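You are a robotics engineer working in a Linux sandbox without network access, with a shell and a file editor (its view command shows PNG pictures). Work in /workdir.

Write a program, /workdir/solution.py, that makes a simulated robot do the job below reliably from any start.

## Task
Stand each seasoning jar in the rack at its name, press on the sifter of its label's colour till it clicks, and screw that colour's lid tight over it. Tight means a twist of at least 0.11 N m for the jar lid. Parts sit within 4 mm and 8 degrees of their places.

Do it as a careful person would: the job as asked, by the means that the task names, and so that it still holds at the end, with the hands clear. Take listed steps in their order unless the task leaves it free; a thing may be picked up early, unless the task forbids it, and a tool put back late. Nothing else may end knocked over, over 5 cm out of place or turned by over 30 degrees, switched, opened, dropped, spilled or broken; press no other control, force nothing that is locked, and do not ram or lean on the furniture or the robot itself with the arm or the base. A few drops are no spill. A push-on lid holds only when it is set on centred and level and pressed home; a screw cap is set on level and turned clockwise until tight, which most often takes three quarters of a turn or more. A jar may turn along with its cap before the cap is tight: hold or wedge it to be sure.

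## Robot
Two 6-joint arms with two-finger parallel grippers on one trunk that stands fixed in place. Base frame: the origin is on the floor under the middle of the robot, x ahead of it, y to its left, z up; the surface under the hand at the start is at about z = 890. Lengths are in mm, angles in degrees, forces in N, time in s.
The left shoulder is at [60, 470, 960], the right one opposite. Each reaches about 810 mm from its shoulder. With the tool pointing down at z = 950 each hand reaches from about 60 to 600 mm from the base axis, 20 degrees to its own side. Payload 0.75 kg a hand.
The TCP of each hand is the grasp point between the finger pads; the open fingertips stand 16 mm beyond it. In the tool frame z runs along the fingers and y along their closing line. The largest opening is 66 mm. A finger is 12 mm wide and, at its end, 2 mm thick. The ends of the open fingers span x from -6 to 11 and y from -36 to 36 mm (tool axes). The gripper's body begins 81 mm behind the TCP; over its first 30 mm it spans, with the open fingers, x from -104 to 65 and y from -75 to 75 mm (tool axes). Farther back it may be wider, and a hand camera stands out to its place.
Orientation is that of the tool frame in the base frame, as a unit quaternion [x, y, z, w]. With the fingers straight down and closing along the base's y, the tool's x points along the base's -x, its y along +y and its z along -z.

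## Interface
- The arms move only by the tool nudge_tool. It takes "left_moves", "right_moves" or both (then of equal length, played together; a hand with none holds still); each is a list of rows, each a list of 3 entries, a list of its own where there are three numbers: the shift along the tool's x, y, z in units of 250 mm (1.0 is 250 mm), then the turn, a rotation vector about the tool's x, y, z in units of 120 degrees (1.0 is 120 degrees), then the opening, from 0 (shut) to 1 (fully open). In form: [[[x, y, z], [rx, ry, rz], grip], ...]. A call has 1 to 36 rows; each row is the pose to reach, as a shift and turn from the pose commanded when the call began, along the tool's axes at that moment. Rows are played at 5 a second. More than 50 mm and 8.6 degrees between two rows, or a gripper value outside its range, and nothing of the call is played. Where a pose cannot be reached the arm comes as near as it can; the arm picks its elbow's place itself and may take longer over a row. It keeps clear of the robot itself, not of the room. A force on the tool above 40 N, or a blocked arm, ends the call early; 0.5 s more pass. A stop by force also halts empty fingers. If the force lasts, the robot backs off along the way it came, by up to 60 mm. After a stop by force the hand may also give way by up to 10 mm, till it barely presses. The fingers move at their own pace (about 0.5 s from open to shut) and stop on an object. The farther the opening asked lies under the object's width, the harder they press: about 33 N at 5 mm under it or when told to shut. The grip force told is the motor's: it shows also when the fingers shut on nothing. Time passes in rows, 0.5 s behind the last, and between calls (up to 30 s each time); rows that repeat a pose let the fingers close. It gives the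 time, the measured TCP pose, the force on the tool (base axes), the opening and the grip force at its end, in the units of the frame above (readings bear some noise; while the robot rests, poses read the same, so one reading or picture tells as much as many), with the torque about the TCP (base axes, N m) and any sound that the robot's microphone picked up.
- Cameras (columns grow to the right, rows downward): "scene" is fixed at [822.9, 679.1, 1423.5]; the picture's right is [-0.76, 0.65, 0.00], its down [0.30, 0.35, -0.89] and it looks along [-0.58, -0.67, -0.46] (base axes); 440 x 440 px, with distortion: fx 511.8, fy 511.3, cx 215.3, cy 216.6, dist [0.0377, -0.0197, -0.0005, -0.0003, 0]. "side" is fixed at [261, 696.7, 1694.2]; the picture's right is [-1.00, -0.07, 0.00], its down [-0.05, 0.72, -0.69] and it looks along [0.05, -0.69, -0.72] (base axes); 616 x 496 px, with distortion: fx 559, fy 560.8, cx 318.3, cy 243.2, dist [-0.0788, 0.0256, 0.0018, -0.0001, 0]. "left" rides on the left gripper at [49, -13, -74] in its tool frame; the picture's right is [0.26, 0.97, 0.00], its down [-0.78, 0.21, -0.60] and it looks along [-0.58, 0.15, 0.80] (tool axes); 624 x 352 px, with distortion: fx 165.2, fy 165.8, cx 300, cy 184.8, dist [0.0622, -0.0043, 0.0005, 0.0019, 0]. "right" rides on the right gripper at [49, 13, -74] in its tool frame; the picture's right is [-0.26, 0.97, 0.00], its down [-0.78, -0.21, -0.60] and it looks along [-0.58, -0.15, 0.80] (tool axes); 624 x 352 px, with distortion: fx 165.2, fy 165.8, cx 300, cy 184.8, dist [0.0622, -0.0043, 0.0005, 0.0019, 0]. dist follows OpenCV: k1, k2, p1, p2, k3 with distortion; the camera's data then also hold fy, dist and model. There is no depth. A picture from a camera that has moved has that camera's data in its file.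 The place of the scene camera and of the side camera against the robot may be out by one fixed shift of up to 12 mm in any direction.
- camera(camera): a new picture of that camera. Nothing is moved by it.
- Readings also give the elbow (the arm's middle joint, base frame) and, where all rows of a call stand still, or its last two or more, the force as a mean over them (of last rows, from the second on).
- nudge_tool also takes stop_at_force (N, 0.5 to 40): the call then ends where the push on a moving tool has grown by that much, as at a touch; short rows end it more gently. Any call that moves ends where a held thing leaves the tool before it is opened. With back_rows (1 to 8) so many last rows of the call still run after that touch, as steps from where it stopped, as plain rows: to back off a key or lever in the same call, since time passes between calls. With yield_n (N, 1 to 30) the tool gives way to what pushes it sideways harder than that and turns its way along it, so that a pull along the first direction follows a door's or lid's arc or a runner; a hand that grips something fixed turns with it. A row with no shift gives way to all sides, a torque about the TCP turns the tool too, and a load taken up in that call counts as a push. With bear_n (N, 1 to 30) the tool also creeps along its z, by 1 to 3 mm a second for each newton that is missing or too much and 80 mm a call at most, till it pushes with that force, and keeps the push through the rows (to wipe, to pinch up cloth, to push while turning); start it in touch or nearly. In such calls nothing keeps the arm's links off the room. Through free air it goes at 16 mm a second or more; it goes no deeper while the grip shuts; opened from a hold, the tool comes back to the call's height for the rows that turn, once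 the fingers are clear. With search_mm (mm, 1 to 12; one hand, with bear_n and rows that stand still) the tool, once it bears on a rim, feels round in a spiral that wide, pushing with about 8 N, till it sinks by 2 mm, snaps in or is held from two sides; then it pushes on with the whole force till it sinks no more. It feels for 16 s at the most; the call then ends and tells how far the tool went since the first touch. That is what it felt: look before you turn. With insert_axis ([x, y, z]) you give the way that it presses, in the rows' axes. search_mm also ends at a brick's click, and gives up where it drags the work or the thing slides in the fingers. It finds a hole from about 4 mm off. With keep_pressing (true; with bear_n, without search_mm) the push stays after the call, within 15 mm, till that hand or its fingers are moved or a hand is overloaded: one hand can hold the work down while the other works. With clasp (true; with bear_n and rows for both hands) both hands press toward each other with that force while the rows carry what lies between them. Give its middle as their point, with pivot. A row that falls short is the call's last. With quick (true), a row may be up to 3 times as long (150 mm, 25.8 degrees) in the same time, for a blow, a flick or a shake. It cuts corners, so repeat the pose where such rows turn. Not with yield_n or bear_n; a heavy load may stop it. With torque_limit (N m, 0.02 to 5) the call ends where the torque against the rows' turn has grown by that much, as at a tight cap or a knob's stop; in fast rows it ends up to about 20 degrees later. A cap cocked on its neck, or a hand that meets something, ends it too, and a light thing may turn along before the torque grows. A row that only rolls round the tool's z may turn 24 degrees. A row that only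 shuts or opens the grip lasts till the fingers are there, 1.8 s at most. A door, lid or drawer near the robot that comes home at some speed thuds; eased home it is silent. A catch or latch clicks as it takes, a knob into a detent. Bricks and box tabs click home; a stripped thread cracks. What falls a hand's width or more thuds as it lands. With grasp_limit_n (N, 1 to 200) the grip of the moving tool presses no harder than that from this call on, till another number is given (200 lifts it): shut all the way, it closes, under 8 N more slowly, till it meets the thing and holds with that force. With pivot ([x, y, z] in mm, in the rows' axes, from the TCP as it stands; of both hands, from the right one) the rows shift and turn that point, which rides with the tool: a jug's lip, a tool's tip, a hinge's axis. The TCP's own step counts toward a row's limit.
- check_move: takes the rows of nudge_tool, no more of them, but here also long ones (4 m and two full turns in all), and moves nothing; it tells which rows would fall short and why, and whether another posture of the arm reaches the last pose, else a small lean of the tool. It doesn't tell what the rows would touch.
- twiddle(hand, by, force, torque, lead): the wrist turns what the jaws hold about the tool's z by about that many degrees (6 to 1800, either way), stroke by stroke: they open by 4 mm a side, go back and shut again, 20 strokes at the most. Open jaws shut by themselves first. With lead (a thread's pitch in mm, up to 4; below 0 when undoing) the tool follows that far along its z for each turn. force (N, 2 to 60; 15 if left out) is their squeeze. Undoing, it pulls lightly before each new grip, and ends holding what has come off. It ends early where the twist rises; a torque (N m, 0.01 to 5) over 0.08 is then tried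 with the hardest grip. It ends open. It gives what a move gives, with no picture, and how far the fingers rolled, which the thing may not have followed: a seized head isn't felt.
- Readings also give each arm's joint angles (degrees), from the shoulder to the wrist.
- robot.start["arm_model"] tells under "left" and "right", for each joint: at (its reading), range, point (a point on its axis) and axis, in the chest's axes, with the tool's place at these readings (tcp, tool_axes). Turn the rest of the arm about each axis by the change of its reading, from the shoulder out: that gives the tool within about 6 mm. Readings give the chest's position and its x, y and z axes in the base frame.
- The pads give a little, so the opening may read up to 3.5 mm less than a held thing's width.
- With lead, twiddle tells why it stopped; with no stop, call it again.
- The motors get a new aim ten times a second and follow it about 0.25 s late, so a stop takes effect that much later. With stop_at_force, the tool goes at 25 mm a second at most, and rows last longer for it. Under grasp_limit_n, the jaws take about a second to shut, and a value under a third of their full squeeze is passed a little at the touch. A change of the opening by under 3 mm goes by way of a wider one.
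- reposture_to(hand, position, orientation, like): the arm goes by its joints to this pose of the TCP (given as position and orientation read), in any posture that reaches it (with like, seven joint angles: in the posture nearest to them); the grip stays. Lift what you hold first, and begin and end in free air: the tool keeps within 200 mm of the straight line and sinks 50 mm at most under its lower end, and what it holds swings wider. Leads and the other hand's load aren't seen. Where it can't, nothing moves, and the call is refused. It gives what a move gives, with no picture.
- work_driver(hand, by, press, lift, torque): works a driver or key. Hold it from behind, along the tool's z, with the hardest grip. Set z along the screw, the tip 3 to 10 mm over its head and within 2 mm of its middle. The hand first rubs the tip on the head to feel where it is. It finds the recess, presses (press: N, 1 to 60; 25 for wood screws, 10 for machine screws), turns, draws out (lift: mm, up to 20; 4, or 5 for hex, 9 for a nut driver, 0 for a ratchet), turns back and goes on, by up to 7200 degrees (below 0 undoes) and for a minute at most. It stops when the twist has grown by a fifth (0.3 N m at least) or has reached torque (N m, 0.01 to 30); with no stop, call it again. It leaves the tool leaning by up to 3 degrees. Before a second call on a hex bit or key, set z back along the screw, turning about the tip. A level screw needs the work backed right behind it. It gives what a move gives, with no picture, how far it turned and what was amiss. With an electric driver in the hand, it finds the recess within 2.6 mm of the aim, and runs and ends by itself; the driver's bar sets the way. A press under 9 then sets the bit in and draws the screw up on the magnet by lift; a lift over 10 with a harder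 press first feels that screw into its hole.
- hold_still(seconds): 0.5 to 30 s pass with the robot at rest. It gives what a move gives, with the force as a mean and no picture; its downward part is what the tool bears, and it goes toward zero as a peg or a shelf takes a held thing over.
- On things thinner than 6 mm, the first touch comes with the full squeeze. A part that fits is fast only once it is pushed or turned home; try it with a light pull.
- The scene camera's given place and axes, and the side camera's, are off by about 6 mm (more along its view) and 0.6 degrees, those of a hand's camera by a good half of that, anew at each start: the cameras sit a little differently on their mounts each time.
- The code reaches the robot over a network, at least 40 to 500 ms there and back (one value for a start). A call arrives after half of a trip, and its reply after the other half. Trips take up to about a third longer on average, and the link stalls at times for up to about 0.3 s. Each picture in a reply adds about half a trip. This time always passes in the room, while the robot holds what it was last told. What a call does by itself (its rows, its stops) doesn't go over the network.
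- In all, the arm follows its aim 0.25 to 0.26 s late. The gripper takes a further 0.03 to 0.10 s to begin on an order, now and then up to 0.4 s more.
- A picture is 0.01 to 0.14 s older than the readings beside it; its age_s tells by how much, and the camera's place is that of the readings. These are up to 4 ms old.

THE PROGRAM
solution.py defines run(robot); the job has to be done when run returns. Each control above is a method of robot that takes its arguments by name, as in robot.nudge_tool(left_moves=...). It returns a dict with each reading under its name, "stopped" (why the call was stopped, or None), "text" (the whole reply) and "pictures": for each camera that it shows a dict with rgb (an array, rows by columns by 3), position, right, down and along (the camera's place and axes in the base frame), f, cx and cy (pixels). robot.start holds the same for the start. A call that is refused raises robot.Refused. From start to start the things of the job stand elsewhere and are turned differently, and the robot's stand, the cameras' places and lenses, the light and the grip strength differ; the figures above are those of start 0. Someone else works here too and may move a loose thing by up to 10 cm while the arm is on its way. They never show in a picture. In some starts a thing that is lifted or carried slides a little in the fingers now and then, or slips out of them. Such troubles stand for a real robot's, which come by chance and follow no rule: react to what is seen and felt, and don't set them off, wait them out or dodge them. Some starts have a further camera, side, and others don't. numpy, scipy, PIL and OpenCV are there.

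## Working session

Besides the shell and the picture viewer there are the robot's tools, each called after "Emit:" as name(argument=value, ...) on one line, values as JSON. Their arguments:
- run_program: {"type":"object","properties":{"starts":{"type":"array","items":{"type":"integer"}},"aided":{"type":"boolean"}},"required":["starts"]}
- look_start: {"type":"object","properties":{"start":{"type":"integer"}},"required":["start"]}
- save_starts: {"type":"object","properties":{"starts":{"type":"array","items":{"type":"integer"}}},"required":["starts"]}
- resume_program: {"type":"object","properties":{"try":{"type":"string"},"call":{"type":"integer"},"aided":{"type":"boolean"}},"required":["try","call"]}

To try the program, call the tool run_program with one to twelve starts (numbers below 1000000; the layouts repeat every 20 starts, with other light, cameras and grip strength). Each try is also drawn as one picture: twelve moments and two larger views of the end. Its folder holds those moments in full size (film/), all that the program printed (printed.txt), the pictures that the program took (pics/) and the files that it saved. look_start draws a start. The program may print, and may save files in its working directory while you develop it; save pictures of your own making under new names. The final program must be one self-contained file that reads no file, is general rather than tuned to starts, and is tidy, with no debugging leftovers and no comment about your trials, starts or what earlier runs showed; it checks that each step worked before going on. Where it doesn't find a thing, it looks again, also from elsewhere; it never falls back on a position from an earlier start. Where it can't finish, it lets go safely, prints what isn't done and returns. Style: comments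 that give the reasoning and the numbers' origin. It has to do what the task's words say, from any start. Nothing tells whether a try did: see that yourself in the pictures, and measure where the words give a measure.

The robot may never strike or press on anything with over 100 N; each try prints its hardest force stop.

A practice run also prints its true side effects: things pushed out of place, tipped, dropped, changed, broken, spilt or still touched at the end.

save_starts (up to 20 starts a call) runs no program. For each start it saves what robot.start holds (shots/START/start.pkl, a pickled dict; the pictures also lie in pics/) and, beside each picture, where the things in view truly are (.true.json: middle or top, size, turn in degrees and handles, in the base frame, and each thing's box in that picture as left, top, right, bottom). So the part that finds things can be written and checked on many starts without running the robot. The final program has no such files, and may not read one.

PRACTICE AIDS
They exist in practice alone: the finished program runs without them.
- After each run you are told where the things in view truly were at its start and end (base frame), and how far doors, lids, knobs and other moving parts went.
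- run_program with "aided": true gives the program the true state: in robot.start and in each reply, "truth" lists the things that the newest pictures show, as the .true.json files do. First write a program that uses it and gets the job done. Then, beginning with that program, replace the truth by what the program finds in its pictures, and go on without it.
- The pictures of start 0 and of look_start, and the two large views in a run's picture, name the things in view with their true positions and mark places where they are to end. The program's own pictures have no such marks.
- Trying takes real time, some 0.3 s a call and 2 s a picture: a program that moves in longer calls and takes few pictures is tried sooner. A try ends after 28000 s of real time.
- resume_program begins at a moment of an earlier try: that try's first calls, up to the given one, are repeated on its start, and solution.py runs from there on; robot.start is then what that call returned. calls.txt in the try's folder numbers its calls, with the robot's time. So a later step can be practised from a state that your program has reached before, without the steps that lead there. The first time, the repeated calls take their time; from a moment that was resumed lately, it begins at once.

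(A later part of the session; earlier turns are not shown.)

```bash
cd /workdir && ls && cat mk.sh && wc -l src/* && cat src/a_*.py src/b_*.py src/c_*.py
```

```text
dev
mk.sh
ov.py
ov.txt
pics
runs
shots
solution.py
src
start0
t1.py
#!/bin/bash
# mk.sh dev [run call] | mk.sh final
cd /workdir
cat src/[a-w]_*.py | python3 -c "
import sys,re
s=sys.stdin.read(); s=re.sub(r'\n+(# -{20,})',r'\n\n\n\1',s); sys.stdout.write(s)" > /tmp/final.py
if [ "$1" = dev ]; then cat /tmp/final.py dev/rec.py dev/trace.py > solution.py; [ -n "$2" ] && echo "RESUME=('$2',$3)" >> solution.py; else cp /tmp/final.py solution.py; fi
python3 -c "compile(open('solution.py').read(),'s','exec')" && wc -l solution.py
  131 src/a_geometry.py
  152 src/b_pictures.py
  261 src/c_things.py
  170 src/d_scene.py
  235 src/e_arm.py
  163 src/f_bench.py
  146 src/g_plan.py
  331 src/h_job.py
 1589 total
"""Rack four seasoning jars, press their sifters on and screw their lids tight.

The arms are soft and their readings are degrees off, so nothing is done by dead reckoning.
One Kalman filter holds the arms' errors and the places of all things, and every picture of a
hand camera corrects both by the edges that it shows.  Lengths are in mm; angles are in radians
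where they are not marked as degrees.
"""
import itertools

import cv2
import numpy as np
from scipy.spatial import ConvexHull
from scipy.spatial.transform import Rotation

DEG = np.pi / 180
COUNTER = 890.0  # height of the counter, from the task


# ---------------------------------------------------------------------------------- geometry

def pose(turn=(0, 0, 0), at=(0, 0, 0)):
    """The 4 x 4 pose with a rotation vector and an origin."""
    T = np.eye(4)
    T[:3, :3] = cv2.Rodrigues(np.array(turn, float))[0]
    T[:3, 3] = at
    return T


def inv(T):
    out = np.eye(4)
    out[:3, :3] = T[:3, :3].T
    out[:3, 3] = -T[:3, 3] @ T[:3, :3]
    return out


def carry(T, points):
    return points @ T[:3, :3].T + T[:3, 3]


def turn_of(T):
    return Rotation.from_matrix(T[:3, :3]).as_rotvec()


def yaw_of(T):
    return np.arctan2(T[1, 0], T[0, 0])


def tilt_of(T):
    return np.arccos(np.clip(T[2, 2], -1, 1))


def wrap(angle, period=2 * np.pi):
    return (angle + period / 2) % period - period / 2


def difference(a, b):
    """The shift and the turn from one pose to another, in their parent's axes."""
    return np.append(b[:3, 3] - a[:3, 3], turn_of(b @ inv(a)))


def adjoint(T):
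    """Takes a small (shift, turn) in the frame T to the same motion in T's parent frame."""
    out = np.zeros((6, 6))
    out[:3, :3] = out[3:, 3:] = T[:3, :3]
    out[:3, 3:] = np.cross(T[:3, 3], T[:3, :3].T).T
    return out


def box(low, high):
    return np.array(list(itertools.product(*zip(low, high))), float)


def ring(radius, z, count=16):
    angles = np.arange(count) * 2 * np.pi / count
    return np.stack([radius * np.cos(angles), radius * np.sin(angles), np.full(count, z)], 1)


def solid(*points):
    """A convex body as the planes (outward normal, offset) that bound the points."""
    return np.unique(ConvexHull(np.vstack(points)).equations.round(6), axis=0)


def hidden(planes, eye, points, margin):
    """Which points lie in or behind a convex body, grown by a margin, as seen from the eye."""
    start = planes[:, :3] @ eye + planes[:, 3] - margin
    rate = (points - eye) @ planes[:, :3].T
    cut = -start / np.where(np.abs(rate) < 1e-9, 1e-9, rate)
    enter = np.where(rate < 0, cut, -9).max(1)
    leave = np.where(rate >= 0, cut, 9).min(1)
    return (enter < leave) & (enter < 1) & (leave > 0)


# -------------------------------------------------------------------------------- kinematics

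# The links, as robot.start["arm_model"] gives them: the elbow is 300 mm along the upper arm
# and 59.55 mm off it.
SHOULDER = {"left": np.array([60.0, 470.0, 960.0]), "right": np.array([60.0, -470.0, 960.0])}
CRANK = np.arctan2(59.55, 300)
UPPER, FORE, HAND = np.hypot(59.55, 300), 300.0, 199.7


def links(q):
    """The frames of the six joints and of the TCP, from the shoulder."""
    steps = [((0, 0, q[0]), 0), ((0, q[1] + CRANK, 0), 0), ((0, q[2] - CRANK, 0), UPPER),
             ((0, 0, q[3]), FORE), ((0, q[4], 0), 0), ((0, 0, q[5]), 0), ((0, 0, 0), HAND)]
    return list(itertools.accumulate((pose(turn, (0, 0, z)) for turn, z in steps), np.matmul))


def screws(q):
    """Columns: how each joint moves the hand, as (shift at the shoulder, turn)."""
    frames = links(q)
    return np.stack([adjoint(T)[:, k] for T, k in zip(frames, (5, 4, 4, 5, 4, 5))], 1)


def joints_for(T):
    """The elbow-up joint angles that bring the TCP to T, given from the shoulder."""
    wrist = T[:3, 3] - HAND * T[:3, 2]
    swing = np.arctan2(wrist[1], wrist[0])
    bend = np.arccos(np.clip((wrist @ wrist - UPPER**2 - FORE**2) / (2 * UPPER * FORE), -1, 1))
    slope = (np.arctan2(np.hypot(*wrist[:2]), wrist[2])
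             - np.arctan2(FORE * np.sin(bend), UPPER + FORE * np.cos(bend)))
    M = inv(pose((0, 0, swing)) @ pose((0, slope + bend, 0))) @ T
    return np.array([swing, slope - CRANK, bend + CRANK, np.arctan2(M[1, 2], M[0, 2]),
                     np.arccos(np.clip(M[2, 2], -1, 1)), np.arctan2(M[2, 1], -M[2, 0])])


def tool_pose(at, heading, lean):
    """Fingers down, closing on a level line, their tips leaning out along the heading."""
    return pose((0, 0, heading), at) @ pose((0, np.pi - lean, 0))


# ---------------------------------------------------------------------------------- pictures

# Hue and its tolerance (degrees).  Jar label, rack plate, sifter and lid of a set share it.
HUES = {"red": (1, 18), "yellow": (46, 14), "green": (125, 40), "blue": (217, 35)}


def sample(image, pixels):
    """Bilinear values at an array of (column, row) positions."""
    grid = pixels.astype(np.float32).reshape(len(pixels), -1, 2)
    values = cv2.remap(image, grid, None, cv2.INTER_LINEAR, borderMode=cv2.BORDER_REPLICATE)
    return values.reshape(pixels.shape[:-1] + image.shape[2:])


class View:
    """A picture, its lens, and one map for each kind of edge: high inside, low outside."""

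    def __init__(self, picture):
        self.pose = pose(at=picture["position"])
        axes = np.array([picture["right"], picture["down"], picture["along"]]).T
        self.pose[:3, :3] = Rotation.from_matrix(axes).as_matrix()
        self.focal = np.array([picture["f"], picture.get("fy", picture["f"])])
        self.centre = np.array([picture["cx"], picture["cy"]]) - 0.5  # pixel middles are whole
        self.lens = np.array(picture.get("dist", [0] * 5), float)
        # Most of every picture is pale counter, which gives the colour cast and the exposure.
        rgb = picture["rgb"].astype(np.float32) / 255
        some = rgb[::3, ::3].reshape(-1, 3)
        top = some.max(1)
        pale = (some.min(1) > 0.65 * top) & (top > 0.3) & (top < 0.95)
        if pale.sum() > 100:
            white = np.median(some[pale] / top[pale, None], 0) * np.percentile(top[pale], 60)
            rgb /= white.astype(np.float32)
        self.rgb = rgb
        hue, saturation, value = cv2.split(cv2.cvtColor(rgb, cv2.COLOR_RGB2HSV))
        # The fingers have dark edges within them too, so their map is flat below a grey.
        self.maps = {"dark": -0.4 * np.log(rgb[..., 2] + 0.05),
                     "black": -np.clip(value, 0.35, 0.75)}
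        for colour, (middle, width) in HUES.items():
            chroma = saturation * value * np.exp(-(wrap(hue - middle, 360) / width) ** 4)
            self.maps[colour] = chroma / (value + 0.08)
            # A label can have the hue of the spice behind it, but is always the more vivid.
            self.maps[colour + " label"] = 0.45 * np.log(chroma + 0.05)

    def project(self, points):
        local = carry(inv(self.pose), points)
        flat = local[..., :2] / np.maximum(local[..., 2:], 1e-3)
        flat *= np.minimum(1, 2.6 / (np.linalg.norm(flat, axis=-1, keepdims=True) + 1e-9))
        x, y = flat[..., :1], flat[..., 1:]
        r2 = x * x + y * y
        k1, k2, p1, p2, k3 = self.lens
        skew = np.concatenate([2 * p1 * x * y + p2 * (r2 + 2 * x * x),
                               2 * p2 * x * y + p1 * (r2 + 2 * y * y)], -1)
        return (flat * (1 + r2 * (k1 + r2 * (k2 + r2 * k3))) + skew) * self.focal + self.centre

    def shows(self, pixels, border=3):
        size = np.array(self.rgb.shape[1::-1])
        return ((pixels > border) & (pixels < size - 1 - border)).all(-1)

    def spot(self, pixel, z):
        """Where the ray through a pixel meets a level plane; None where it runs upward."""
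        matrix = np.array([[self.focal[0], 0, self.centre[0]], [0, self.focal[1], self.centre[1]],
                           [0, 0, 1]])
        flat = cv2.undistortPoints(np.array([[pixel]], float), matrix, self.lens).ravel()
        ray, eye = self.pose[:3, :3] @ np.append(flat, 1), self.pose[:3, 3]
        return eye + ray * (z - eye[2]) / ray[2] if ray[2] < -0.15 else None

    def blobs(self, colour):
        """The middles of a colour's patches.

        The vivid ones come first, which parts a label from the spice behind it.  A paler level
        follows, since blur mixes a plate with its white lettering; closing joins it up too.
        """
        found = []
        for vivid, saturated in ((-0.7, 0.3), (-0.9, 0.18)):
            mask = (self.maps[colour + " label"] > vivid) & (self.maps[colour] > saturated)
            mask = cv2.morphologyEx(mask.astype(np.uint8), cv2.MORPH_CLOSE, np.ones((3, 3)))
            _, _, stats, middles = cv2.connectedComponentsWithStats(mask)
            found += [middle for middle in middles[1:][stats[1:, cv2.CC_STAT_AREA] >= 12]
                      if all(np.linalg.norm(middle - other) > 3 for other in found)]
        return found

    def spots(self, colour, z):
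        """Where the colour's patches would lie, if they were at this height."""
        return [at for at in (self.spot(pixel, z) for pixel in self.blobs(colour)) if at is not None]

    def edge_offsets(self, name, pixels, normals, reach=2.0):
        """How far outward of each pixel the edge lies, and whether it is a clean one."""
        steps = np.arange(-reach, reach + 0.1, 0.5)
        line = pixels[:, None] + steps[:, None] * normals[:, None]
        drop = (sample(self.maps[name], line - normals[:, None])
                - sample(self.maps[name], line + normals[:, None]))
        offset = steps[np.argmax(drop * np.exp(-0.5 * (steps / reach) ** 2), 1)]
        # Blur mixes the two sides' colours in proportion, so summing the inner colour's share
        # across the edge places it to a fraction of a pixel, whatever the map's curve is.
        across = np.arange(-2.5, 2.6, 0.5)
        for _ in range(2):
            mix = sample(self.rgb, pixels[:, None]
                         + (offset[:, None] + across)[..., None] * normals[:, None])
            outer = mix[:, -2:].mean(1)
            step = mix[:, :2].mean(1) - outer
            size = (step * step).sum(1) + 1e-6
            share = ((mix[:, 1:-1] - outer[:, None]) * step[:, None]).sum(2) / size[:, None]
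            change = np.trapezoid(share, dx=0.5, axis=1) - 2
            offset = offset + np.clip(change, -1, 1)
        return offset, (drop.max(1) > 0.1) & (np.abs(change) < 0.3) & (size > 0.06**2)


# An outline is an array of samples, each with three rows: a point on the edge, the piece of
# edge that it stands for, and the direction out of the face.

def carry_edges(T, edges):
    return edges @ T[:3, :3].T + np.outer((1, 0, 0), T[:3, 3])


def straight(a, b, outward, step):
    a, b = np.array(a, float), np.array(b, float)
    length = np.linalg.norm(b - a)
    count = max(2, int((length - 3) / step))  # corners are blurred, so 1.5 mm stay out
    points = a + np.linspace(1.5, length - 1.5, count)[:, None] * (b - a) / length
    return np.stack(np.broadcast_arrays(points, (b - a) / count, np.array(outward, float)), 1)


def rectangle(middle, u, v, step):
    middle, u, v = (np.array(x, float) for x in (middle, u, v))
    return np.vstack([straight(middle + a - b, middle + a + b, a / np.linalg.norm(a), step)
                      for a, b in ((u, v), (-u, v), (v, u), (-v, u))])


def circle(radius, z, step):
    out = ring(1, 0, max(16, int(2 * np.pi * radius / step)))
    piece = np.cross((0, 0, 1), out) * 2 * np.pi * radius / len(out)
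    return np.stack([out * radius + (0, 0, z), piece, out], 1)


def drum(radius, low, high, eye, step):
    """The silhouette of an upright cylinder: each rim where only one of its faces is seen."""
    parts = []
    for z, face_seen in ((high, eye[2] > high), (low, eye[2] < low)):
        rim = circle(radius, z, step)
        side_seen = ((eye - rim[:, 0]) * rim[:, 2]).sum(1) > 0
        rim = rim[side_seen != face_seen]
        if not face_seen:
            rim[:, 2] = (0, 0, 1 if z == high else -1)
        parts.append(rim)
    away = np.hypot(*eye[:2])
    if away > 1.05 * radius:
        for side in (-1, 1):
            angle = np.arctan2(eye[1], eye[0]) + side * np.arccos(radius / away)
            out = np.array([np.cos(angle), np.sin(angle), 0])
            parts.append(straight(out * radius + (0, 0, low), out * radius + (0, 0, high), out, step))
    return np.vstack(parts)


# ------------------------------------------------------------------------------------ things

class Frame:
    """A rigid body whose pose against its parent takes six places in the filter's state."""

    def __init__(self, parent=None, local=None):
        self.parent, self.local, self.slot = parent, np.eye(4) if local is None else local, None

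    def world(self):
        return self.parent.world() @ self.local if self.parent else self.local

    def root(self):
        return self.parent.root() if self.parent else self

    def motion(self):
        return adjoint(self.world())

    def correct(self, step):
        self.local = self.local @ pose(step[3:], step[:3])

    def jacobian(self, size):
        """How the state's errors move this body in the world."""
        J = self.parent.jacobian(size) if self.parent else np.zeros((6, size))
        if self.slot:
            J[:, self.slot] += self.motion()
        return J


class Joints(Frame):
    """The chain from shoulder to TCP; its six states are the errors of the joints' readings."""

    def __init__(self, parent):
        super().__init__(parent)
        self.read, self.error = np.zeros(6), np.zeros(6)

    def motion(self):
        return adjoint(self.parent.world()) @ screws(self.read + self.error)

    def correct(self, step):
        self.error = self.error + step
        self.local = links(self.read + self.error)[-1]


# The things' measures were taken from calibrated pictures.  A thing's frame lies in the middle
# of its underside, with z up.

class Thing(Frame):
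    in_sight = 400.0  # farther from a hand's camera, its edges run together

    def __init__(self, colour, local, parent=None):
        super().__init__(parent, local)
        self.colour = colour
        self.seen = self.shown = 0.0  # in the last picture: how well it fitted, its share in view
        self.belief = 0.0  # the sum of what pictures showed of it here, beyond chance

    def __str__(self):
        return f"{self.colour} {type(self).__name__.lower()}"


class Cap(Thing):
    def outlines(self, eye, step):
        return {self.colour: drum(self.rim, *self.band, eye, step)}


class Sifter(Cap):
    radius, height = 18.0, 11.0
    pinch, opening = 9.0, 52.0  # the height at which the fingers take it, and how wide they come
    rim, band = 17.77, (0.15, 10.4)  # the silhouette, which ends at the bevels
    fast = False  # whether it has clicked home
    foot = ring(radius, 0)
    solids = [solid(ring(radius, 0), ring(radius, height))]


class Lid(Cap):
    radius, height, pinch, opening = 23.0, 27.0, 20.0, 59.0
    rim, band = 22.67, (0.35, 26.3)
    wound = 0.0  # how far it has been turned on its jar
    foot = ring(radius, 0)
    solids = [solid(ring(radius, 0), ring(radius, height))]


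class Jar(Thing):
    half, shoulder, radius, height = 22.0, 58.0, 17.5, 78.0  # a square body under a round neck
    pinch, opening, in_sight = 70.0, 56.0, 360.0
    label_out, label_half, label_band = 22.15, 17.85, (25.1, 51.15)
    foot = np.clip(ring(2 * half, 0), -half, half)
    solids = [solid(box((-half, -half, 0), (half, half, shoulder))),
              solid(ring(radius, shoulder), ring(radius, height))]

    def outlines(self, eye, step):
        """The glass hardly shows, but each side bears a label.  Those seen edge-on stay out."""
        low, high = self.label_band
        labels = [np.zeros((0, 3, 3))]
        for out in ring(1, 0, 4):
            middle = out * self.label_out + (0, 0, (low + high) / 2)
            if (eye - middle) @ out > 0.25 * np.linalg.norm(eye - middle):
                labels.append(rectangle(middle, np.cross((0, 0, self.label_half), out),
                                        (0, 0, (high - low) / 2), step))
        return {self.colour + " label": np.vstack(labels)}


class Fallen(Jar):
    """A jar on its side, its neck taken to lie along x.  The labels fit either way round."""

    height, radius, pinch, opening = 44.0, 20.0, 22.0, 62.0  # its neck or its body is gripped
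    jar = pose((0, np.pi / 2, 0), (-np.mean(Jar.label_band), 0, Jar.half))  # the jar's own frame
    foot = np.clip(ring(46, 0), (-40, -Jar.half, 0), (40, Jar.half, 0))
    solids = [solid(foot, foot + (0, 0, height))]

    def outlines(self, eye, step):
        parts = super().outlines(carry(inv(self.jar), eye), step)
        return {name: carry_edges(self.jar, edges) for name, edges in parts.items()}


class Rack(Thing):
    height, pitch, floor, in_sight = 28.0, 72.0, 10.0, 450.0
    pocket_y, pocket_half = 8.25, 23.4
    plate_y, plate_z, plate_half = -28.9, 28.5, (30.9, 8.9)
    foot = box((-146, -42, 0), (146, 42, 0))
    solids = [solid(foot, foot + (0, 0, height))]

    def __init__(self, order, local):
        super().__init__("seasoning", local)
        self.places = {colour: (k - 1.5) * self.pitch for k, colour in enumerate(order)}

    def seat(self, colour):
        """Where the jar of a colour stands, in the rack's frame."""
        return pose(at=(self.places[colour], self.pocket_y, self.floor))

    def outlines(self, eye, step):
        half, (long, short) = self.pocket_half, self.plate_half
        parts = {colour: rectangle((x, self.plate_y, self.plate_z), (long, 0, 0), (0, short, 0), step)
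                 for colour, x in self.places.items()}
        parts["dark"] = np.vstack([rectangle((x, self.pocket_y, self.height), (half, 0, 0),
                                             (0, half, 0), step) for x in self.places.values()])
        return parts


class Fingers(Thing):
    """The hand's own fingers.  They hide things, and their edges tell where its camera sits."""

    # One finger in the tool frame, y counted from half the opening.  It is a wedge that toes in
    # toward its tip, on a rounded root.
    edges = [((-0.7, -0.1, 11.5), (-19.1, 5.0, -40), (-1, 0, 0)),
             ((10.3, 2.4, 11.5), (18.5, 19.1, -28), (1, 0.5, 0)),
             ((-0.5, -0.2, 13.4), (9.0, 0.0, 14.6), (0, 0, 1))]
    wedge = np.array([(0, 0, 13.4), (9.3, 0, 14.6), (9.7, 1.3, 14.6), (0, 1.3, 13.4),
                      (-25, 6.5, -57), (27, 6.5, -57), (24.5, 31, -57), (-22, 31, -57)])
    root = np.array([(x, y, z) for y in (6, 36) for x, z in
                     ((22, -44), (29, -47), (33, -53), (32, -61), (24, -81), (-22, -81), (-22, -57))])

    # Behind the fingers: the rail, the hand's camera, the housing opposite it, and the wrist.
    body = [((-24, -77, -115), (24, 77, -81)), ((44, -26, -97), (66, 26, -72)),
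            ((-115, -25, -150), (-20, 25, -105)), ((-35, -35, -200), (35, 35, -110))]

    def __init__(self, tool):
        super().__init__("black", np.eye(4), tool)

    def points(self, gap):
        """Points on the whole hand, close enough for no part to fit between them."""
        finger = np.vstack([*np.linspace(self.wedge[:4], self.wedge[4:], 8), self.root])
        blocks = [list(itertools.product(*(np.linspace(a, b, 2 + (b - a) // 25) for a, b in zip(*block))))
                  for block in self.body]
        return np.vstack([(finger + (0, gap / 2, 0)) * (1, side, 1) for side in (-1, 1)] + blocks)

    def open_to(self, gap):
        self.gap = gap
        self.solids = [solid((part + (0, gap / 2, 0)) * (1, side, 1))
                       for part in (self.wedge, self.root) for side in (-1, 1)]

    def outlines(self, eye, step):
        one = np.vstack([straight(a, b, out, 2.5) for a, b, out in self.edges])
        one[:, 0, 1] += self.gap / 2
        both = np.vstack([one, one * (1, -1, 1)])
        # The root of the finger nearer to the camera covers the far end of its outer edge.
        covered = (both[:, 0, 1] * eye[1] > 0) & (both[:, 0, 0] > 0) & (both[:, 0, 2] < -15)
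        return {"black": both[~covered]}


class Sight:
    """The edges of one thing that a view should show, if the thing is where it is thought."""

    def __init__(self, view, thing, others):
        self.view, self.thing = view, thing
        T, eye = thing.world(), view.pose[:3, 3]
        step = np.clip(2 * np.linalg.norm(eye - T[:3, 3]) / view.focal[0], 1.5, 4)  # about 2 px
        outlines = thing.outlines(carry(inv(T), eye), step)
        names = np.concatenate([[name] * len(part) for name, part in outlines.items()])
        edges = carry_edges(T, np.vstack(list(outlines.values())))
        keep = view.shows(view.project(edges[:, 0])) & ((edges[:, 0] - eye) @ view.pose[:3, 2] > 5)
        for other in others:
            if other is not thing and keep.any():
                back = inv(other.world())
                for planes in other.solids:
                    keep[keep] = ~hidden(planes, carry(back, eye), carry(back, edges[keep, 0]), 1.2)
        self.share = keep.mean() if keep.sum() >= 6 else 0.0
        self.names, self.points = names[keep], edges[keep, 0]
        if not self.share:
            return
        pixels = view.project(self.points)
        lens = (view.project(self.points[:, None] + 0.05 * np.eye(3)) - pixels[:, None]) / 0.05
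        along, outward = np.einsum("nki,nij->knj", edges[keep, 1:], lens)
        length = np.linalg.norm(along, axis=1) + 1e-9
        self.normals = along[:, ::-1] * (1, -1) / length[:, None]
        self.normals *= np.sign((self.normals * outward).sum(1))[:, None]
        self.weights = np.minimum(1, length / 3)  # blur ties samples within 3 px together
        # Pixels by which each edge moves outward for a small motion of the thing.
        push = np.einsum("nij,nj->ni", lens, self.normals)
        self.rows = np.hstack([push, np.cross(self.points, push)])

    def moved(self, motions, which=slice(None)):
        points = self.points[which]
        return self.view.project(points + motions[..., None, :3]
                                 + np.cross(motions[..., None, 3:], points))

    def contrast(self, motions, width):
        """For each trial motion, the share of the outline that parts inside from outside."""
        total = np.zeros(len(motions))
        some = np.arange(0, len(self.points), len(self.points) // 90 + 1)
        for name in set(self.names[some]):
            which = some[self.names[some] == name]
            pixels, step = self.moved(motions, which), width * self.normals[which]
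            image = self.view.maps[name]
            drop = sample(image, pixels - step) - sample(image, pixels + step)
            total += (np.clip(drop / 0.25, -0.3, 1) * self.view.shows(pixels)) @ self.weights[which]
        return total / self.weights[some].sum()

    def fit(self, motion):
        """The same for one motion.  Short outlines fit by chance, so six samples are added as
        missing."""
        return self.contrast(motion[None], 1.5)[0] / (1 + 6 / self.weights.sum())

    def lock_on(self, doubt):
        """The motion, within a covariance, that lays the outline best onto the picture.

        A random search that narrows round its best try until edges can be read directly.
        """
        values, axes = np.linalg.eigh(doubt)
        root = axes * np.sqrt(np.maximum(values, 0))
        spread = np.sqrt(((self.rows @ root) ** 2).sum(1).mean())  # in pixels
        random, best, scale = np.random.default_rng(0), np.zeros(6), 1.3
        while spread * scale > 0.7:
            count = int(np.clip(40 * (spread * scale) ** 2, 120, 1500))
            tries = best + scale * np.vstack([np.zeros(6), random.normal(size=(count, 6))])
            score = self.contrast(tries @ root.T, np.clip(0.4 * spread * scale, 1.2, 3))
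            best = tries[np.argmax(score - 0.004 * (tries**2).sum(1))]
            scale *= 0.45
        return root @ best

    def offsets(self, motion):
        """Each edge's offset from where it was expected, read near the moved outline."""
        pixels = self.moved(motion)
        offset, clean = np.zeros(len(pixels)), np.zeros(len(pixels), bool)
        for name in set(self.names):
            which = self.names == name
            offset[which], clean[which] = self.view.edge_offsets(name, pixels[which],
                                                                 self.normals[which])
        offset += 0.2 * np.isin(self.names, ("dark", "black"))  # bright ground eats into dark shapes
        return offset + self.rows @ motion, clean & self.view.shows(pixels)
```

```bash
cd /workdir && cat src/d_*.py src/e_*.py
```

```text
# ------------------------------------------------------------------------------------ filter

def spreads(shift, turn):
    """Six standard deviations from shifts in mm and turns in degrees, one or three of each."""
    return np.concatenate([np.broadcast_to(shift, 3), np.broadcast_to(turn, 3) * DEG])


class Scene:
    """An iterated Kalman filter over the poses of all frames."""

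    def __init__(self):
        self.frames, self.things, self.cov = [], [], np.zeros((0, 0))

    def add(self, frame, doubt):
        frame.slot = slice(len(self.cov), len(self.cov) + 6)
        self.frames.append(frame)
        self.cov = np.pad(self.cov, (0, 6))
        self.loosen(frame, doubt)
        return frame

    def loosen(self, frame, doubt, hub=0.0):
        """The frame may have moved by this much along its axes, and about a point on its z."""
        root = adjoint(pose(at=(0, 0, hub))) * doubt
        self.cov[frame.slot, frame.slot] += root @ root.T

    def put(self, frame, parent, local, doubt):
        """Forget where the frame was and start anew from this pose."""
        frame.parent, frame.local = parent, local
        self.cov[frame.slot] = self.cov[:, frame.slot] = 0
        self.loosen(frame, doubt)

    def between(self, thing, camera):
        return thing.jacobian(len(self.cov)) - camera.jacobian(len(self.cov))

    def weigh(self, rows, misses, weights, so_far, scales):
        """The state's correction and covariance; outliers lose weight as the scale narrows."""
        step = np.zeros(len(self.cov))
        for scale in scales:
            robust = weights / (1 + ((misses - rows @ step) / scale) ** 2) ** 2
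            system = np.eye(len(step)) + self.cov @ (rows.T @ (rows * robust[:, None]))
            step = np.linalg.solve(system, self.cov @ (rows.T @ (robust * misses)) - so_far)
        for frame in self.frames:
            frame.correct(step[frame.slot])
        cov = np.linalg.solve(system, self.cov)
        return step, (cov + cov.T) / 2

    def sighted(self, thing, camera, there, doubt):
        """Correct the state by a pose of the thing that was fitted to one view."""
        miss = inv(thing.world()) @ there
        rows = adjoint(inv(thing.world())) @ self.between(thing, camera)
        self.cov = self.weigh(rows, np.append(miss[:3, 3], turn_of(miss)), doubt**-2.0, 0, [np.inf])[1]

    def update(self, view, camera, things, screens):
        """Correct the state by the edges of these things; the screens may hide them."""
        so_far, cov = np.zeros(len(self.cov)), self.cov
        for thing in things:
            thing.seen = thing.shown = 0.0
        for _ in range(4):
            view.pose = camera.world()
            rows, misses, weights, read = [], [], [], []
            for thing in things:
                sight = Sight(view, thing, screens)
                thing.shown = sight.share
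                if not sight.share:
                    continue
                J = self.between(thing, camera)
                motion = sight.lock_on(J @ cov @ J.T)
                offset, clean = sight.offsets(motion)
                read.append((sight, J))
                # A few chance edges must not drag a thing that isn't there.
                if clean @ sight.weights > 0.35 * sight.weights.sum():
                    # Edges scatter by 0.3 px and the shapes hold to 0.15 mm.  Errors of light
                    # and shape are common to a thing, so it counts for 25 samples at most.
                    noise = 0.3**2 + 0.15**2 * (sight.rows[:, :3] ** 2).sum(1)
                    weight = sight.weights * clean
                    rows.append(sight.rows @ J)
                    misses.append(offset)
                    weights.append(weight / max(1.5, weight.sum() / 25) / noise)
            step = np.zeros(len(self.cov))
            if rows:
                step, cov = self.weigh(np.vstack(rows), np.concatenate(misses),
                                       np.concatenate(weights), so_far, (20, 6, 2, 1, 0.7, 0.7))
                so_far += step
            for sight, J in read:
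                sight.thing.seen = sight.fit(J @ step)
            if all(np.abs(sight.rows @ J @ step).max() < 0.5 for sight, J in read):
                break
        self.cov = cov
        view.pose = camera.world()


def standing(at, yaw=0.0):
    return pose((0, 0, yaw), (at[0], at[1], COUNTER))


def match(view, thing, screens, doubt, least=0.4):
    """Move a thing within its doubt to fit one view; gives the fit, if that share is in view."""
    sight = Sight(view, thing, screens)
    if sight.share < least:
        return 0.0
    root = thing.motion() * doubt
    thing.correct(np.linalg.solve(thing.motion(), sight.lock_on(root @ root.T)))
    trial = Scene()
    trial.update(view, Frame(None, view.pose), [trial.add(thing, 0.4 * doubt)], screens)
    return thing.seen if thing.shown > least else 0.0


def candidates(view, kind, colour, screens):
    """Things of a kind that may stand on the counter at a colour's patches, with their scores."""
    for at in view.spots(colour, COUNTER + kind.height / 2):
        if np.linalg.norm(at - view.pose[:3, 3]) > kind.in_sight:
            continue
        starts, doubt = [(at, 0.0)], spreads((4, 4, 0), 0)
        if issubclass(kind, Jar):  # the patch may be the whole jar or only one of its labels
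            away = at[:2] - view.pose[:2, 3]
            backs, period = ((-18, 0, 18), 180) if kind is Fallen else ((0, 18), 90)
            starts = [(at[:2] + away / np.linalg.norm(away) * back, yaw * DEG)
                      for back in backs for yaw in range(0, period, 30)]
            doubt = spreads((7, 7, 0), (0, 0, 10))
        for start in starts:
            thing = kind(colour, standing(*start))
            yield match(view, thing, screens, doubt), thing


def rack_candidates(view, screens):
    """Racks that fit a row of one patch of each colour, in any order and either way round."""
    spots = [[at[:2] for at in view.spots(colour, COUNTER + Rack.plate_z)] for colour in HUES]
    places = (np.arange(4) - 1.5) * Rack.pitch
    for four in itertools.product(*spots):
        four = np.array(four)
        middle = four.mean(0)
        if np.abs(four - middle).max() > 3 * Rack.pitch:
            continue
        line = np.linalg.svd(four - middle)[2][0]
        for axis in (line, -line):
            order = np.argsort(four @ axis)
            stretch = (four[order] - middle) @ axis @ places / (places @ places)
            miss = four[order] - middle - stretch * places[:, None] * axis
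            # An uncalibrated camera can stretch the row by a quarter, but leaves it straight.
            if 0.75 < stretch < 1.3 and np.abs(miss).max() < 12:
                eye = view.pose[:3, 3]
                at = eye + (np.append(middle, COUNTER + Rack.plate_z) - eye) / stretch
                rack = Rack([list(HUES)[k] for k in order],
                            pose((0, 0, np.arctan2(axis[1], axis[0])), at)
                            @ pose(at=(0, -Rack.plate_y, -Rack.plate_z)))
                yield match(view, rack, screens, spreads(4, (5, 3, 1.5))), rack


def moved_racks(view, rack, parts, screens):
    """A known rack, shifted to bring a plate to a patch.  The parts in it may hide the rest."""
    for colour, x in rack.places.items():
        for at in view.spots(colour, COUNTER + Rack.plate_z):
            for turn in (0, 18, -18):
                twin = Rack(rack.places, pose((0, 0, yaw_of(rack.world()) + turn * DEG), at)
                            @ pose(at=(-x, -Rack.plate_y, -Rack.plate_z)))
                held = [type(part)(part.colour, inv(rack.world()) @ part.world(), twin)
                        for part in parts]
                yield match(view, twin, screens + held, spreads((8, 8, 0), (0, 0, 6))), twin


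def room(points, things, enough=20.0):
    """How far each set of points keeps from the things, up to enough; less near corners."""
    least = np.full(points.shape[:-1], enough)
    for thing in things:
        local = carry(inv(thing.world()), points)
        near = ((local[..., 2] < thing.height + enough)
                & (np.abs(local[..., :2]) < thing.foot.max(0)[:2] + enough).all(-1))
        for planes in thing.solids:
            least[near] = np.minimum(least[near], (local[near] @ planes[:, :3].T + planes[:, 3]).max(-1))
    return least.min(-1)
# -------------------------------------------------------------------------------------- arms

OPEN = 66.0  # the largest opening
REACH = 596.0  # shoulder to wrist; the elbow is straight at 606
# The joints' springs (N mm per radian), and how exactly each comes to rest on a small step.
STIFFNESS = np.array([43, 265, 227, 10.4, 37.1, 10.4]) * 1000
SCATTER = np.array([0.12, 0.25, 0.25, 0.15, 0.2, 0.15]) * DEG


def give(q):
    """How far each joint sags below its aim, and the half width of its friction's dead band.

    Both were measured by comparing aims and readings.  Shoulder and elbow bear the part of the
    arm's weight that the motors don't make up for, and their friction grows with it.
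    """
    frames = links(q)
    down = np.cross(frames[1][:3, 1], (0, 0, 1))  # a lever along this turns the joints downward
    elbow = down @ (1.48 * frames[2][:3, 2] + 1.5 * frames[6][:3, 2] - 1.62 * frames[6][:3, 0])
    shoulder = elbow + 3.57 * down @ frames[1][:3, 2]
    sag = -np.array([0, shoulder, elbow, 0, 0, 0]) * 1000 / STIFFNESS
    band = [0.22, 0.14 + 0.096 * abs(shoulder), 0.14 + 0.118 * abs(elbow), 0.16, 0.16, 0.28]
    return sag, np.array(band) * DEG


def read_pose(reply, side):
    T = pose(at=reply[side + "_position"])
    T[:3, :3] = Rotation.from_quat(reply[side + "_orientation"]).as_matrix()
    return T


def read_joints(reply, side):
    """The six joint angles.  They come rounded to 0.1 degrees; the TCP's reading refines them."""
    q = np.delete(reply[side + "_joint angles"], 2) * DEG  # the third of the seven is a dummy
    if side == "left":
        q *= (-1, 1, 1, -1, 1, -1)  # that arm counts its rolls the other way round
    told, now = pose(at=-SHOULDER[side]) @ read_pose(reply, side), links(q)[-1]
    scale = 1 / spreads(0.1, 0.05)
    J = scale[:, None] * adjoint(pose(at=-now[:3, 3])) @ screws(q)
    miss = scale * difference(now, told)
    return q + np.linalg.solve(J.T @ J + np.eye(6) / (0.03 * DEG) ** 2, J.T @ miss)


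def blend(a, b, share):
    """The pose that share of the way from a to b."""
    T = pose(turn_of(b @ inv(a)) * share) @ a
    T[:3, 3] = a[:3, 3] + (b[:3, 3] - a[:3, 3]) * share
    return T


def raised(T, by):
    return pose(at=(0, 0, by)) @ T


def apart(a, b):
    """How far two poses lie apart; a turn counts as in the rows' limit, 8.6 degrees as 50 mm."""
    return max(np.linalg.norm(b[:3, 3] - a[:3, 3]), np.linalg.norm(turn_of(b @ inv(a))) * 333)


class Trouble(Exception):
    """A step went otherwise than planned."""


class Arm:
    """One arm, moved by where its hand truly is.  Sag and friction are allowed for by joint."""

    def __init__(self, robot, side, scene):
        self.robot, self.side, self.scene = robot, side, scene
        # The errors to expect: 2 to 6 degrees at the hand and some 4 mm in the camera's mount,
        # by the task; the hand's own frame takes the encoders' rounding, anew after each move.
        self.base = scene.add(Frame(None, pose(at=SHOULDER[side])), spreads(4, (0.4, 0.4, 0)))
        self.joints = scene.add(Joints(self.base), np.full(6, 3 * DEG))
        self.tool = scene.add(Frame(self.joints), np.zeros(6))
        mount = inv(read_pose(robot.start, side)) @ View(robot.start["pictures"][side]).pose
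        self.camera = scene.add(Frame(self.tool, mount), spreads(4, 0.35))
        self.fingers = Fingers(self.tool)
        self.opening, self.load, self.heard, self.calibrated = OPEN, None, "", False
        self.take(robot.start)
        self.aim = self.joints.read + give(self.joints.read)[0]

    def take(self, reply):
        """Take over the readings of a reply."""
        before = self.tool.world()
        self.joints.read = read_joints(reply, self.side)
        self.joints.correct(np.zeros(6))
        self.fingers.open_to(reply[self.side + "_finger_gap"])
        self.scene.put(self.tool, self.joints, np.eye(4), spreads(0.25, 0.06))
        # The errors change a little with posture, the more the farther the arm has gone.
        gone = np.linalg.norm((self.tool.world() - before)[:3] * (150, 150, 150, 1))
        self.scene.loosen(self.joints, np.full(6, 0.003 * np.sqrt(gone) * DEG))
        self.reply = reply
        self.heard += str(reply.get("heard") or "")

    def picture(self):
        """A new view from the hand's camera, placed by the filter."""
        view = View(self.robot.camera(camera=self.side)["pictures"][self.side])
        view.pose = self.camera.world()
        return view

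    def stretch(self, T):
        """The distance from shoulder to wrist with the TCP at T."""
        return np.linalg.norm(T[:3, 3] - HAND * T[:3, 2] - self.base.local[:3, 3])

    def bearing(self, at):
        return np.arctan2(*(at[:2] - SHOULDER[self.side][:2])[::-1])

    def within_reach(self, T):
        """T, drawn level toward the shoulder as far as the arm's length demands."""
        wrist = T[:3, 3] - HAND * T[:3, 2] - self.base.local[:3, 3]
        spare = np.sqrt((REACH + 3) ** 2 - wrist[2] ** 2) / np.hypot(*wrist[:2]) - 1
        return pose(at=np.append(wrist[:2] * min(spare, 0), 0)) @ T

    def readings_for(self, T):
        local = inv(self.base.local) @ self.within_reach(T) @ inv(self.tool.local)
        return joints_for(local) - self.joints.error

    def wind_up(self):
        """How far each joint's aim pulls on it now."""
        return self.aim - self.joints.read - give(self.joints.read)[0]

    def play(self, aims, opening=None, free=True, **options):
        """Send the joints' aims as rows.  Free: the hand touches nothing at the end."""
        self.opening = self.opening if opening is None else opening
        steps = [q for a, b in zip([self.aim] + aims, aims)
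                 for q in np.linspace(a, b, 2 + int(apart(links(a)[-1], links(b)[-1]) / 45))[1:]]
        for first in range(0, len(steps), 36):
            some, start = steps[first:first + 36], inv(links(self.aim)[-1])
            rows = [[(T[:3, 3] / 250).tolist(), (turn_of(T) / DEG / 120).tolist(), self.opening / OPEN]
                    for T in (start @ links(q)[-1] for q in some)]
            self.take(self.robot.nudge_tool(**{self.side + "_moves": rows}, **options))
            self.aim = some[-1]
            if self.reply["stopped"]:
                break
        if free or self.reply["stopped"]:
            # A free joint rests within its dead band, so any more is an error of the reckoning.
            # A stop leaves the joints about as slack.
            pull, band = self.wind_up(), give(self.joints.read)[1]
            self.aim = self.aim - pull + np.clip(pull, -band, band)
        if self.load and not self.holds(self.load):
            raise Trouble(f"the {self.load} left the fingers")
        if self.reply["stopped"] and "torque_limit" not in options:
            raise Trouble(f"the {self.side} arm was stopped: {self.reply['stopped']}")

    def holds(self, part):
        """The opening may read 3.5 mm under a held thing's width, by the task."""
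        return abs(self.fingers.gap - 2 * part.radius) < 5.5

    def clicked(self):
        """Whether the last sifter taken is fast: it snaps on, and pops when it comes off."""
        return self.heard.rfind("snap") > self.heard.rfind("pop")

    def aims_along(self, poses, push=0.0):
        """Aims that lead through the poses, pressing down with a force (N) at the TCP."""
        q, pull, aims = self.joints.read, self.wind_up(), []
        for T, force in zip(poses, np.broadcast_to(push, len(poses))):
            q, before = self.readings_for(T), q
            sag, band = give(q)
            pull = np.clip(pull + 4 * (q - before), -band, band)
            aims.append(q + sag + pull + self.pressing(T, force))
        return aims

    def pressing(self, T, force):
        """What the joints' aims must lead by, to press straight down at T."""
        wrench = np.array([0, 0, -force, *np.cross(T[:3, 3], (0, 0, -force))])
        return self.joints.motion().T @ wrench / STIFFNESS

    def go(self, *way, pace=32.0, opening=None, free=True):
        """Go straight from pose to pose, easing in and out, by at most pace mm a row."""
        poses = []
        for a, b in zip((self.tool.world(),) + way, way):
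            count = int(1.5 * apart(a, b) / pace + 0.9)
            poses += [blend(a, b, s * s * (3 - 2 * s)) for s in np.arange(1, count + 1) / max(count, 1)]
        self.play(self.aims_along(poses + [way[-1]]), opening, free)

    def grip(self, opening, free=True, **options):
        """Move the fingers alone."""
        self.play([self.aim] * 2, opening, free, **options)

    def step(self, change):
        """Aims that turn some joints by small angles and leave the others as they are.

        The light joints jump once they break loose, so their aims lead by less than the band.
        """
        q = self.joints.read + change
        sag, band = give(q)
        lead = np.sign(change) * band * (1, 1, 0.5, 0.5, 0.3, 0.7)
        aim = q + sag + np.where(change != 0, lead, self.wind_up())
        count = 1 + int(np.abs(aim - self.aim).max() / (0.7 * DEG))
        return list(np.linspace(self.aim, aim, count + 1)[1:]) + [aim]

    def settle(self, body, goal, tolerance):
        """Bring the hand, or what it holds, to a pose within tolerances along the goal's axes.

        Each joint that moves stops a little off, so each try moves only the set of joints that
        is likely to leave the least error.  Returns that error, in tolerances.
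        """
        for attempt in range(7):
            now = body.world()
            scale = np.kron(np.eye(2), goal[:3, :3].T) / tolerance[:, None]
            miss = scale @ difference(now, goal)
            J = scale @ adjoint(pose(at=-now[:3, 3])) @ self.joints.motion()
            if np.abs(miss).max() < 1 or attempt == 6:
                return np.abs(miss).max()
            options = []
            for used in itertools.product((0, 1), repeat=6):
                # The damping keeps the steps short where the arm is nearly straight.
                K = J * used
                change = np.linalg.solve(K.T @ K + np.eye(6) / (4 * DEG) ** 2, K.T @ miss) * used
                if any(used):
                    options.append((np.sum((miss - J @ change) ** 2) + np.sum((K * SCATTER) ** 2), change))
            self.play(self.step(min(options, key=lambda option: option[0])[1]))

    def shoulder_arc(self, T, rise):
        """T turned about the shoulder's level axis until it is higher by rise (mm).

        The counter is about as high as the shoulder, so this one joint moves the hand nearly
        straight up and down, while friction holds all that the other five have lined up.
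        """
        out = T[:3, 3] - self.base.local[:3, 3]
        axis = np.cross(out, (0, 0, 1)) / np.hypot(*out[:2])
        hub = self.base.local[:3, 3]
        return pose(axis * rise / np.hypot(*out[:2]), hub) @ pose(at=-hub) @ T

    def dip(self, by, onward=False):
        """Lower the hand by the shoulder alone.

        A first dip has to take up the friction, and so ends some 2 mm off.  An onward one finds
        the joint wound up and is exact; where it meets something, it presses by under 1 N a mm.
        """
        lever = np.hypot(*(self.tool.world()[:2, 3] - self.base.local[:2, 3]))
        change = np.array([0, by / lever, 0, 0, 0, 0])
        if onward:
            shares = np.append(np.linspace(0, 1, 2 + int(by / 5))[1:], 1)
            self.play([self.aim + share * change for share in shares], free=False)
        else:
            self.play(self.step(change))
```

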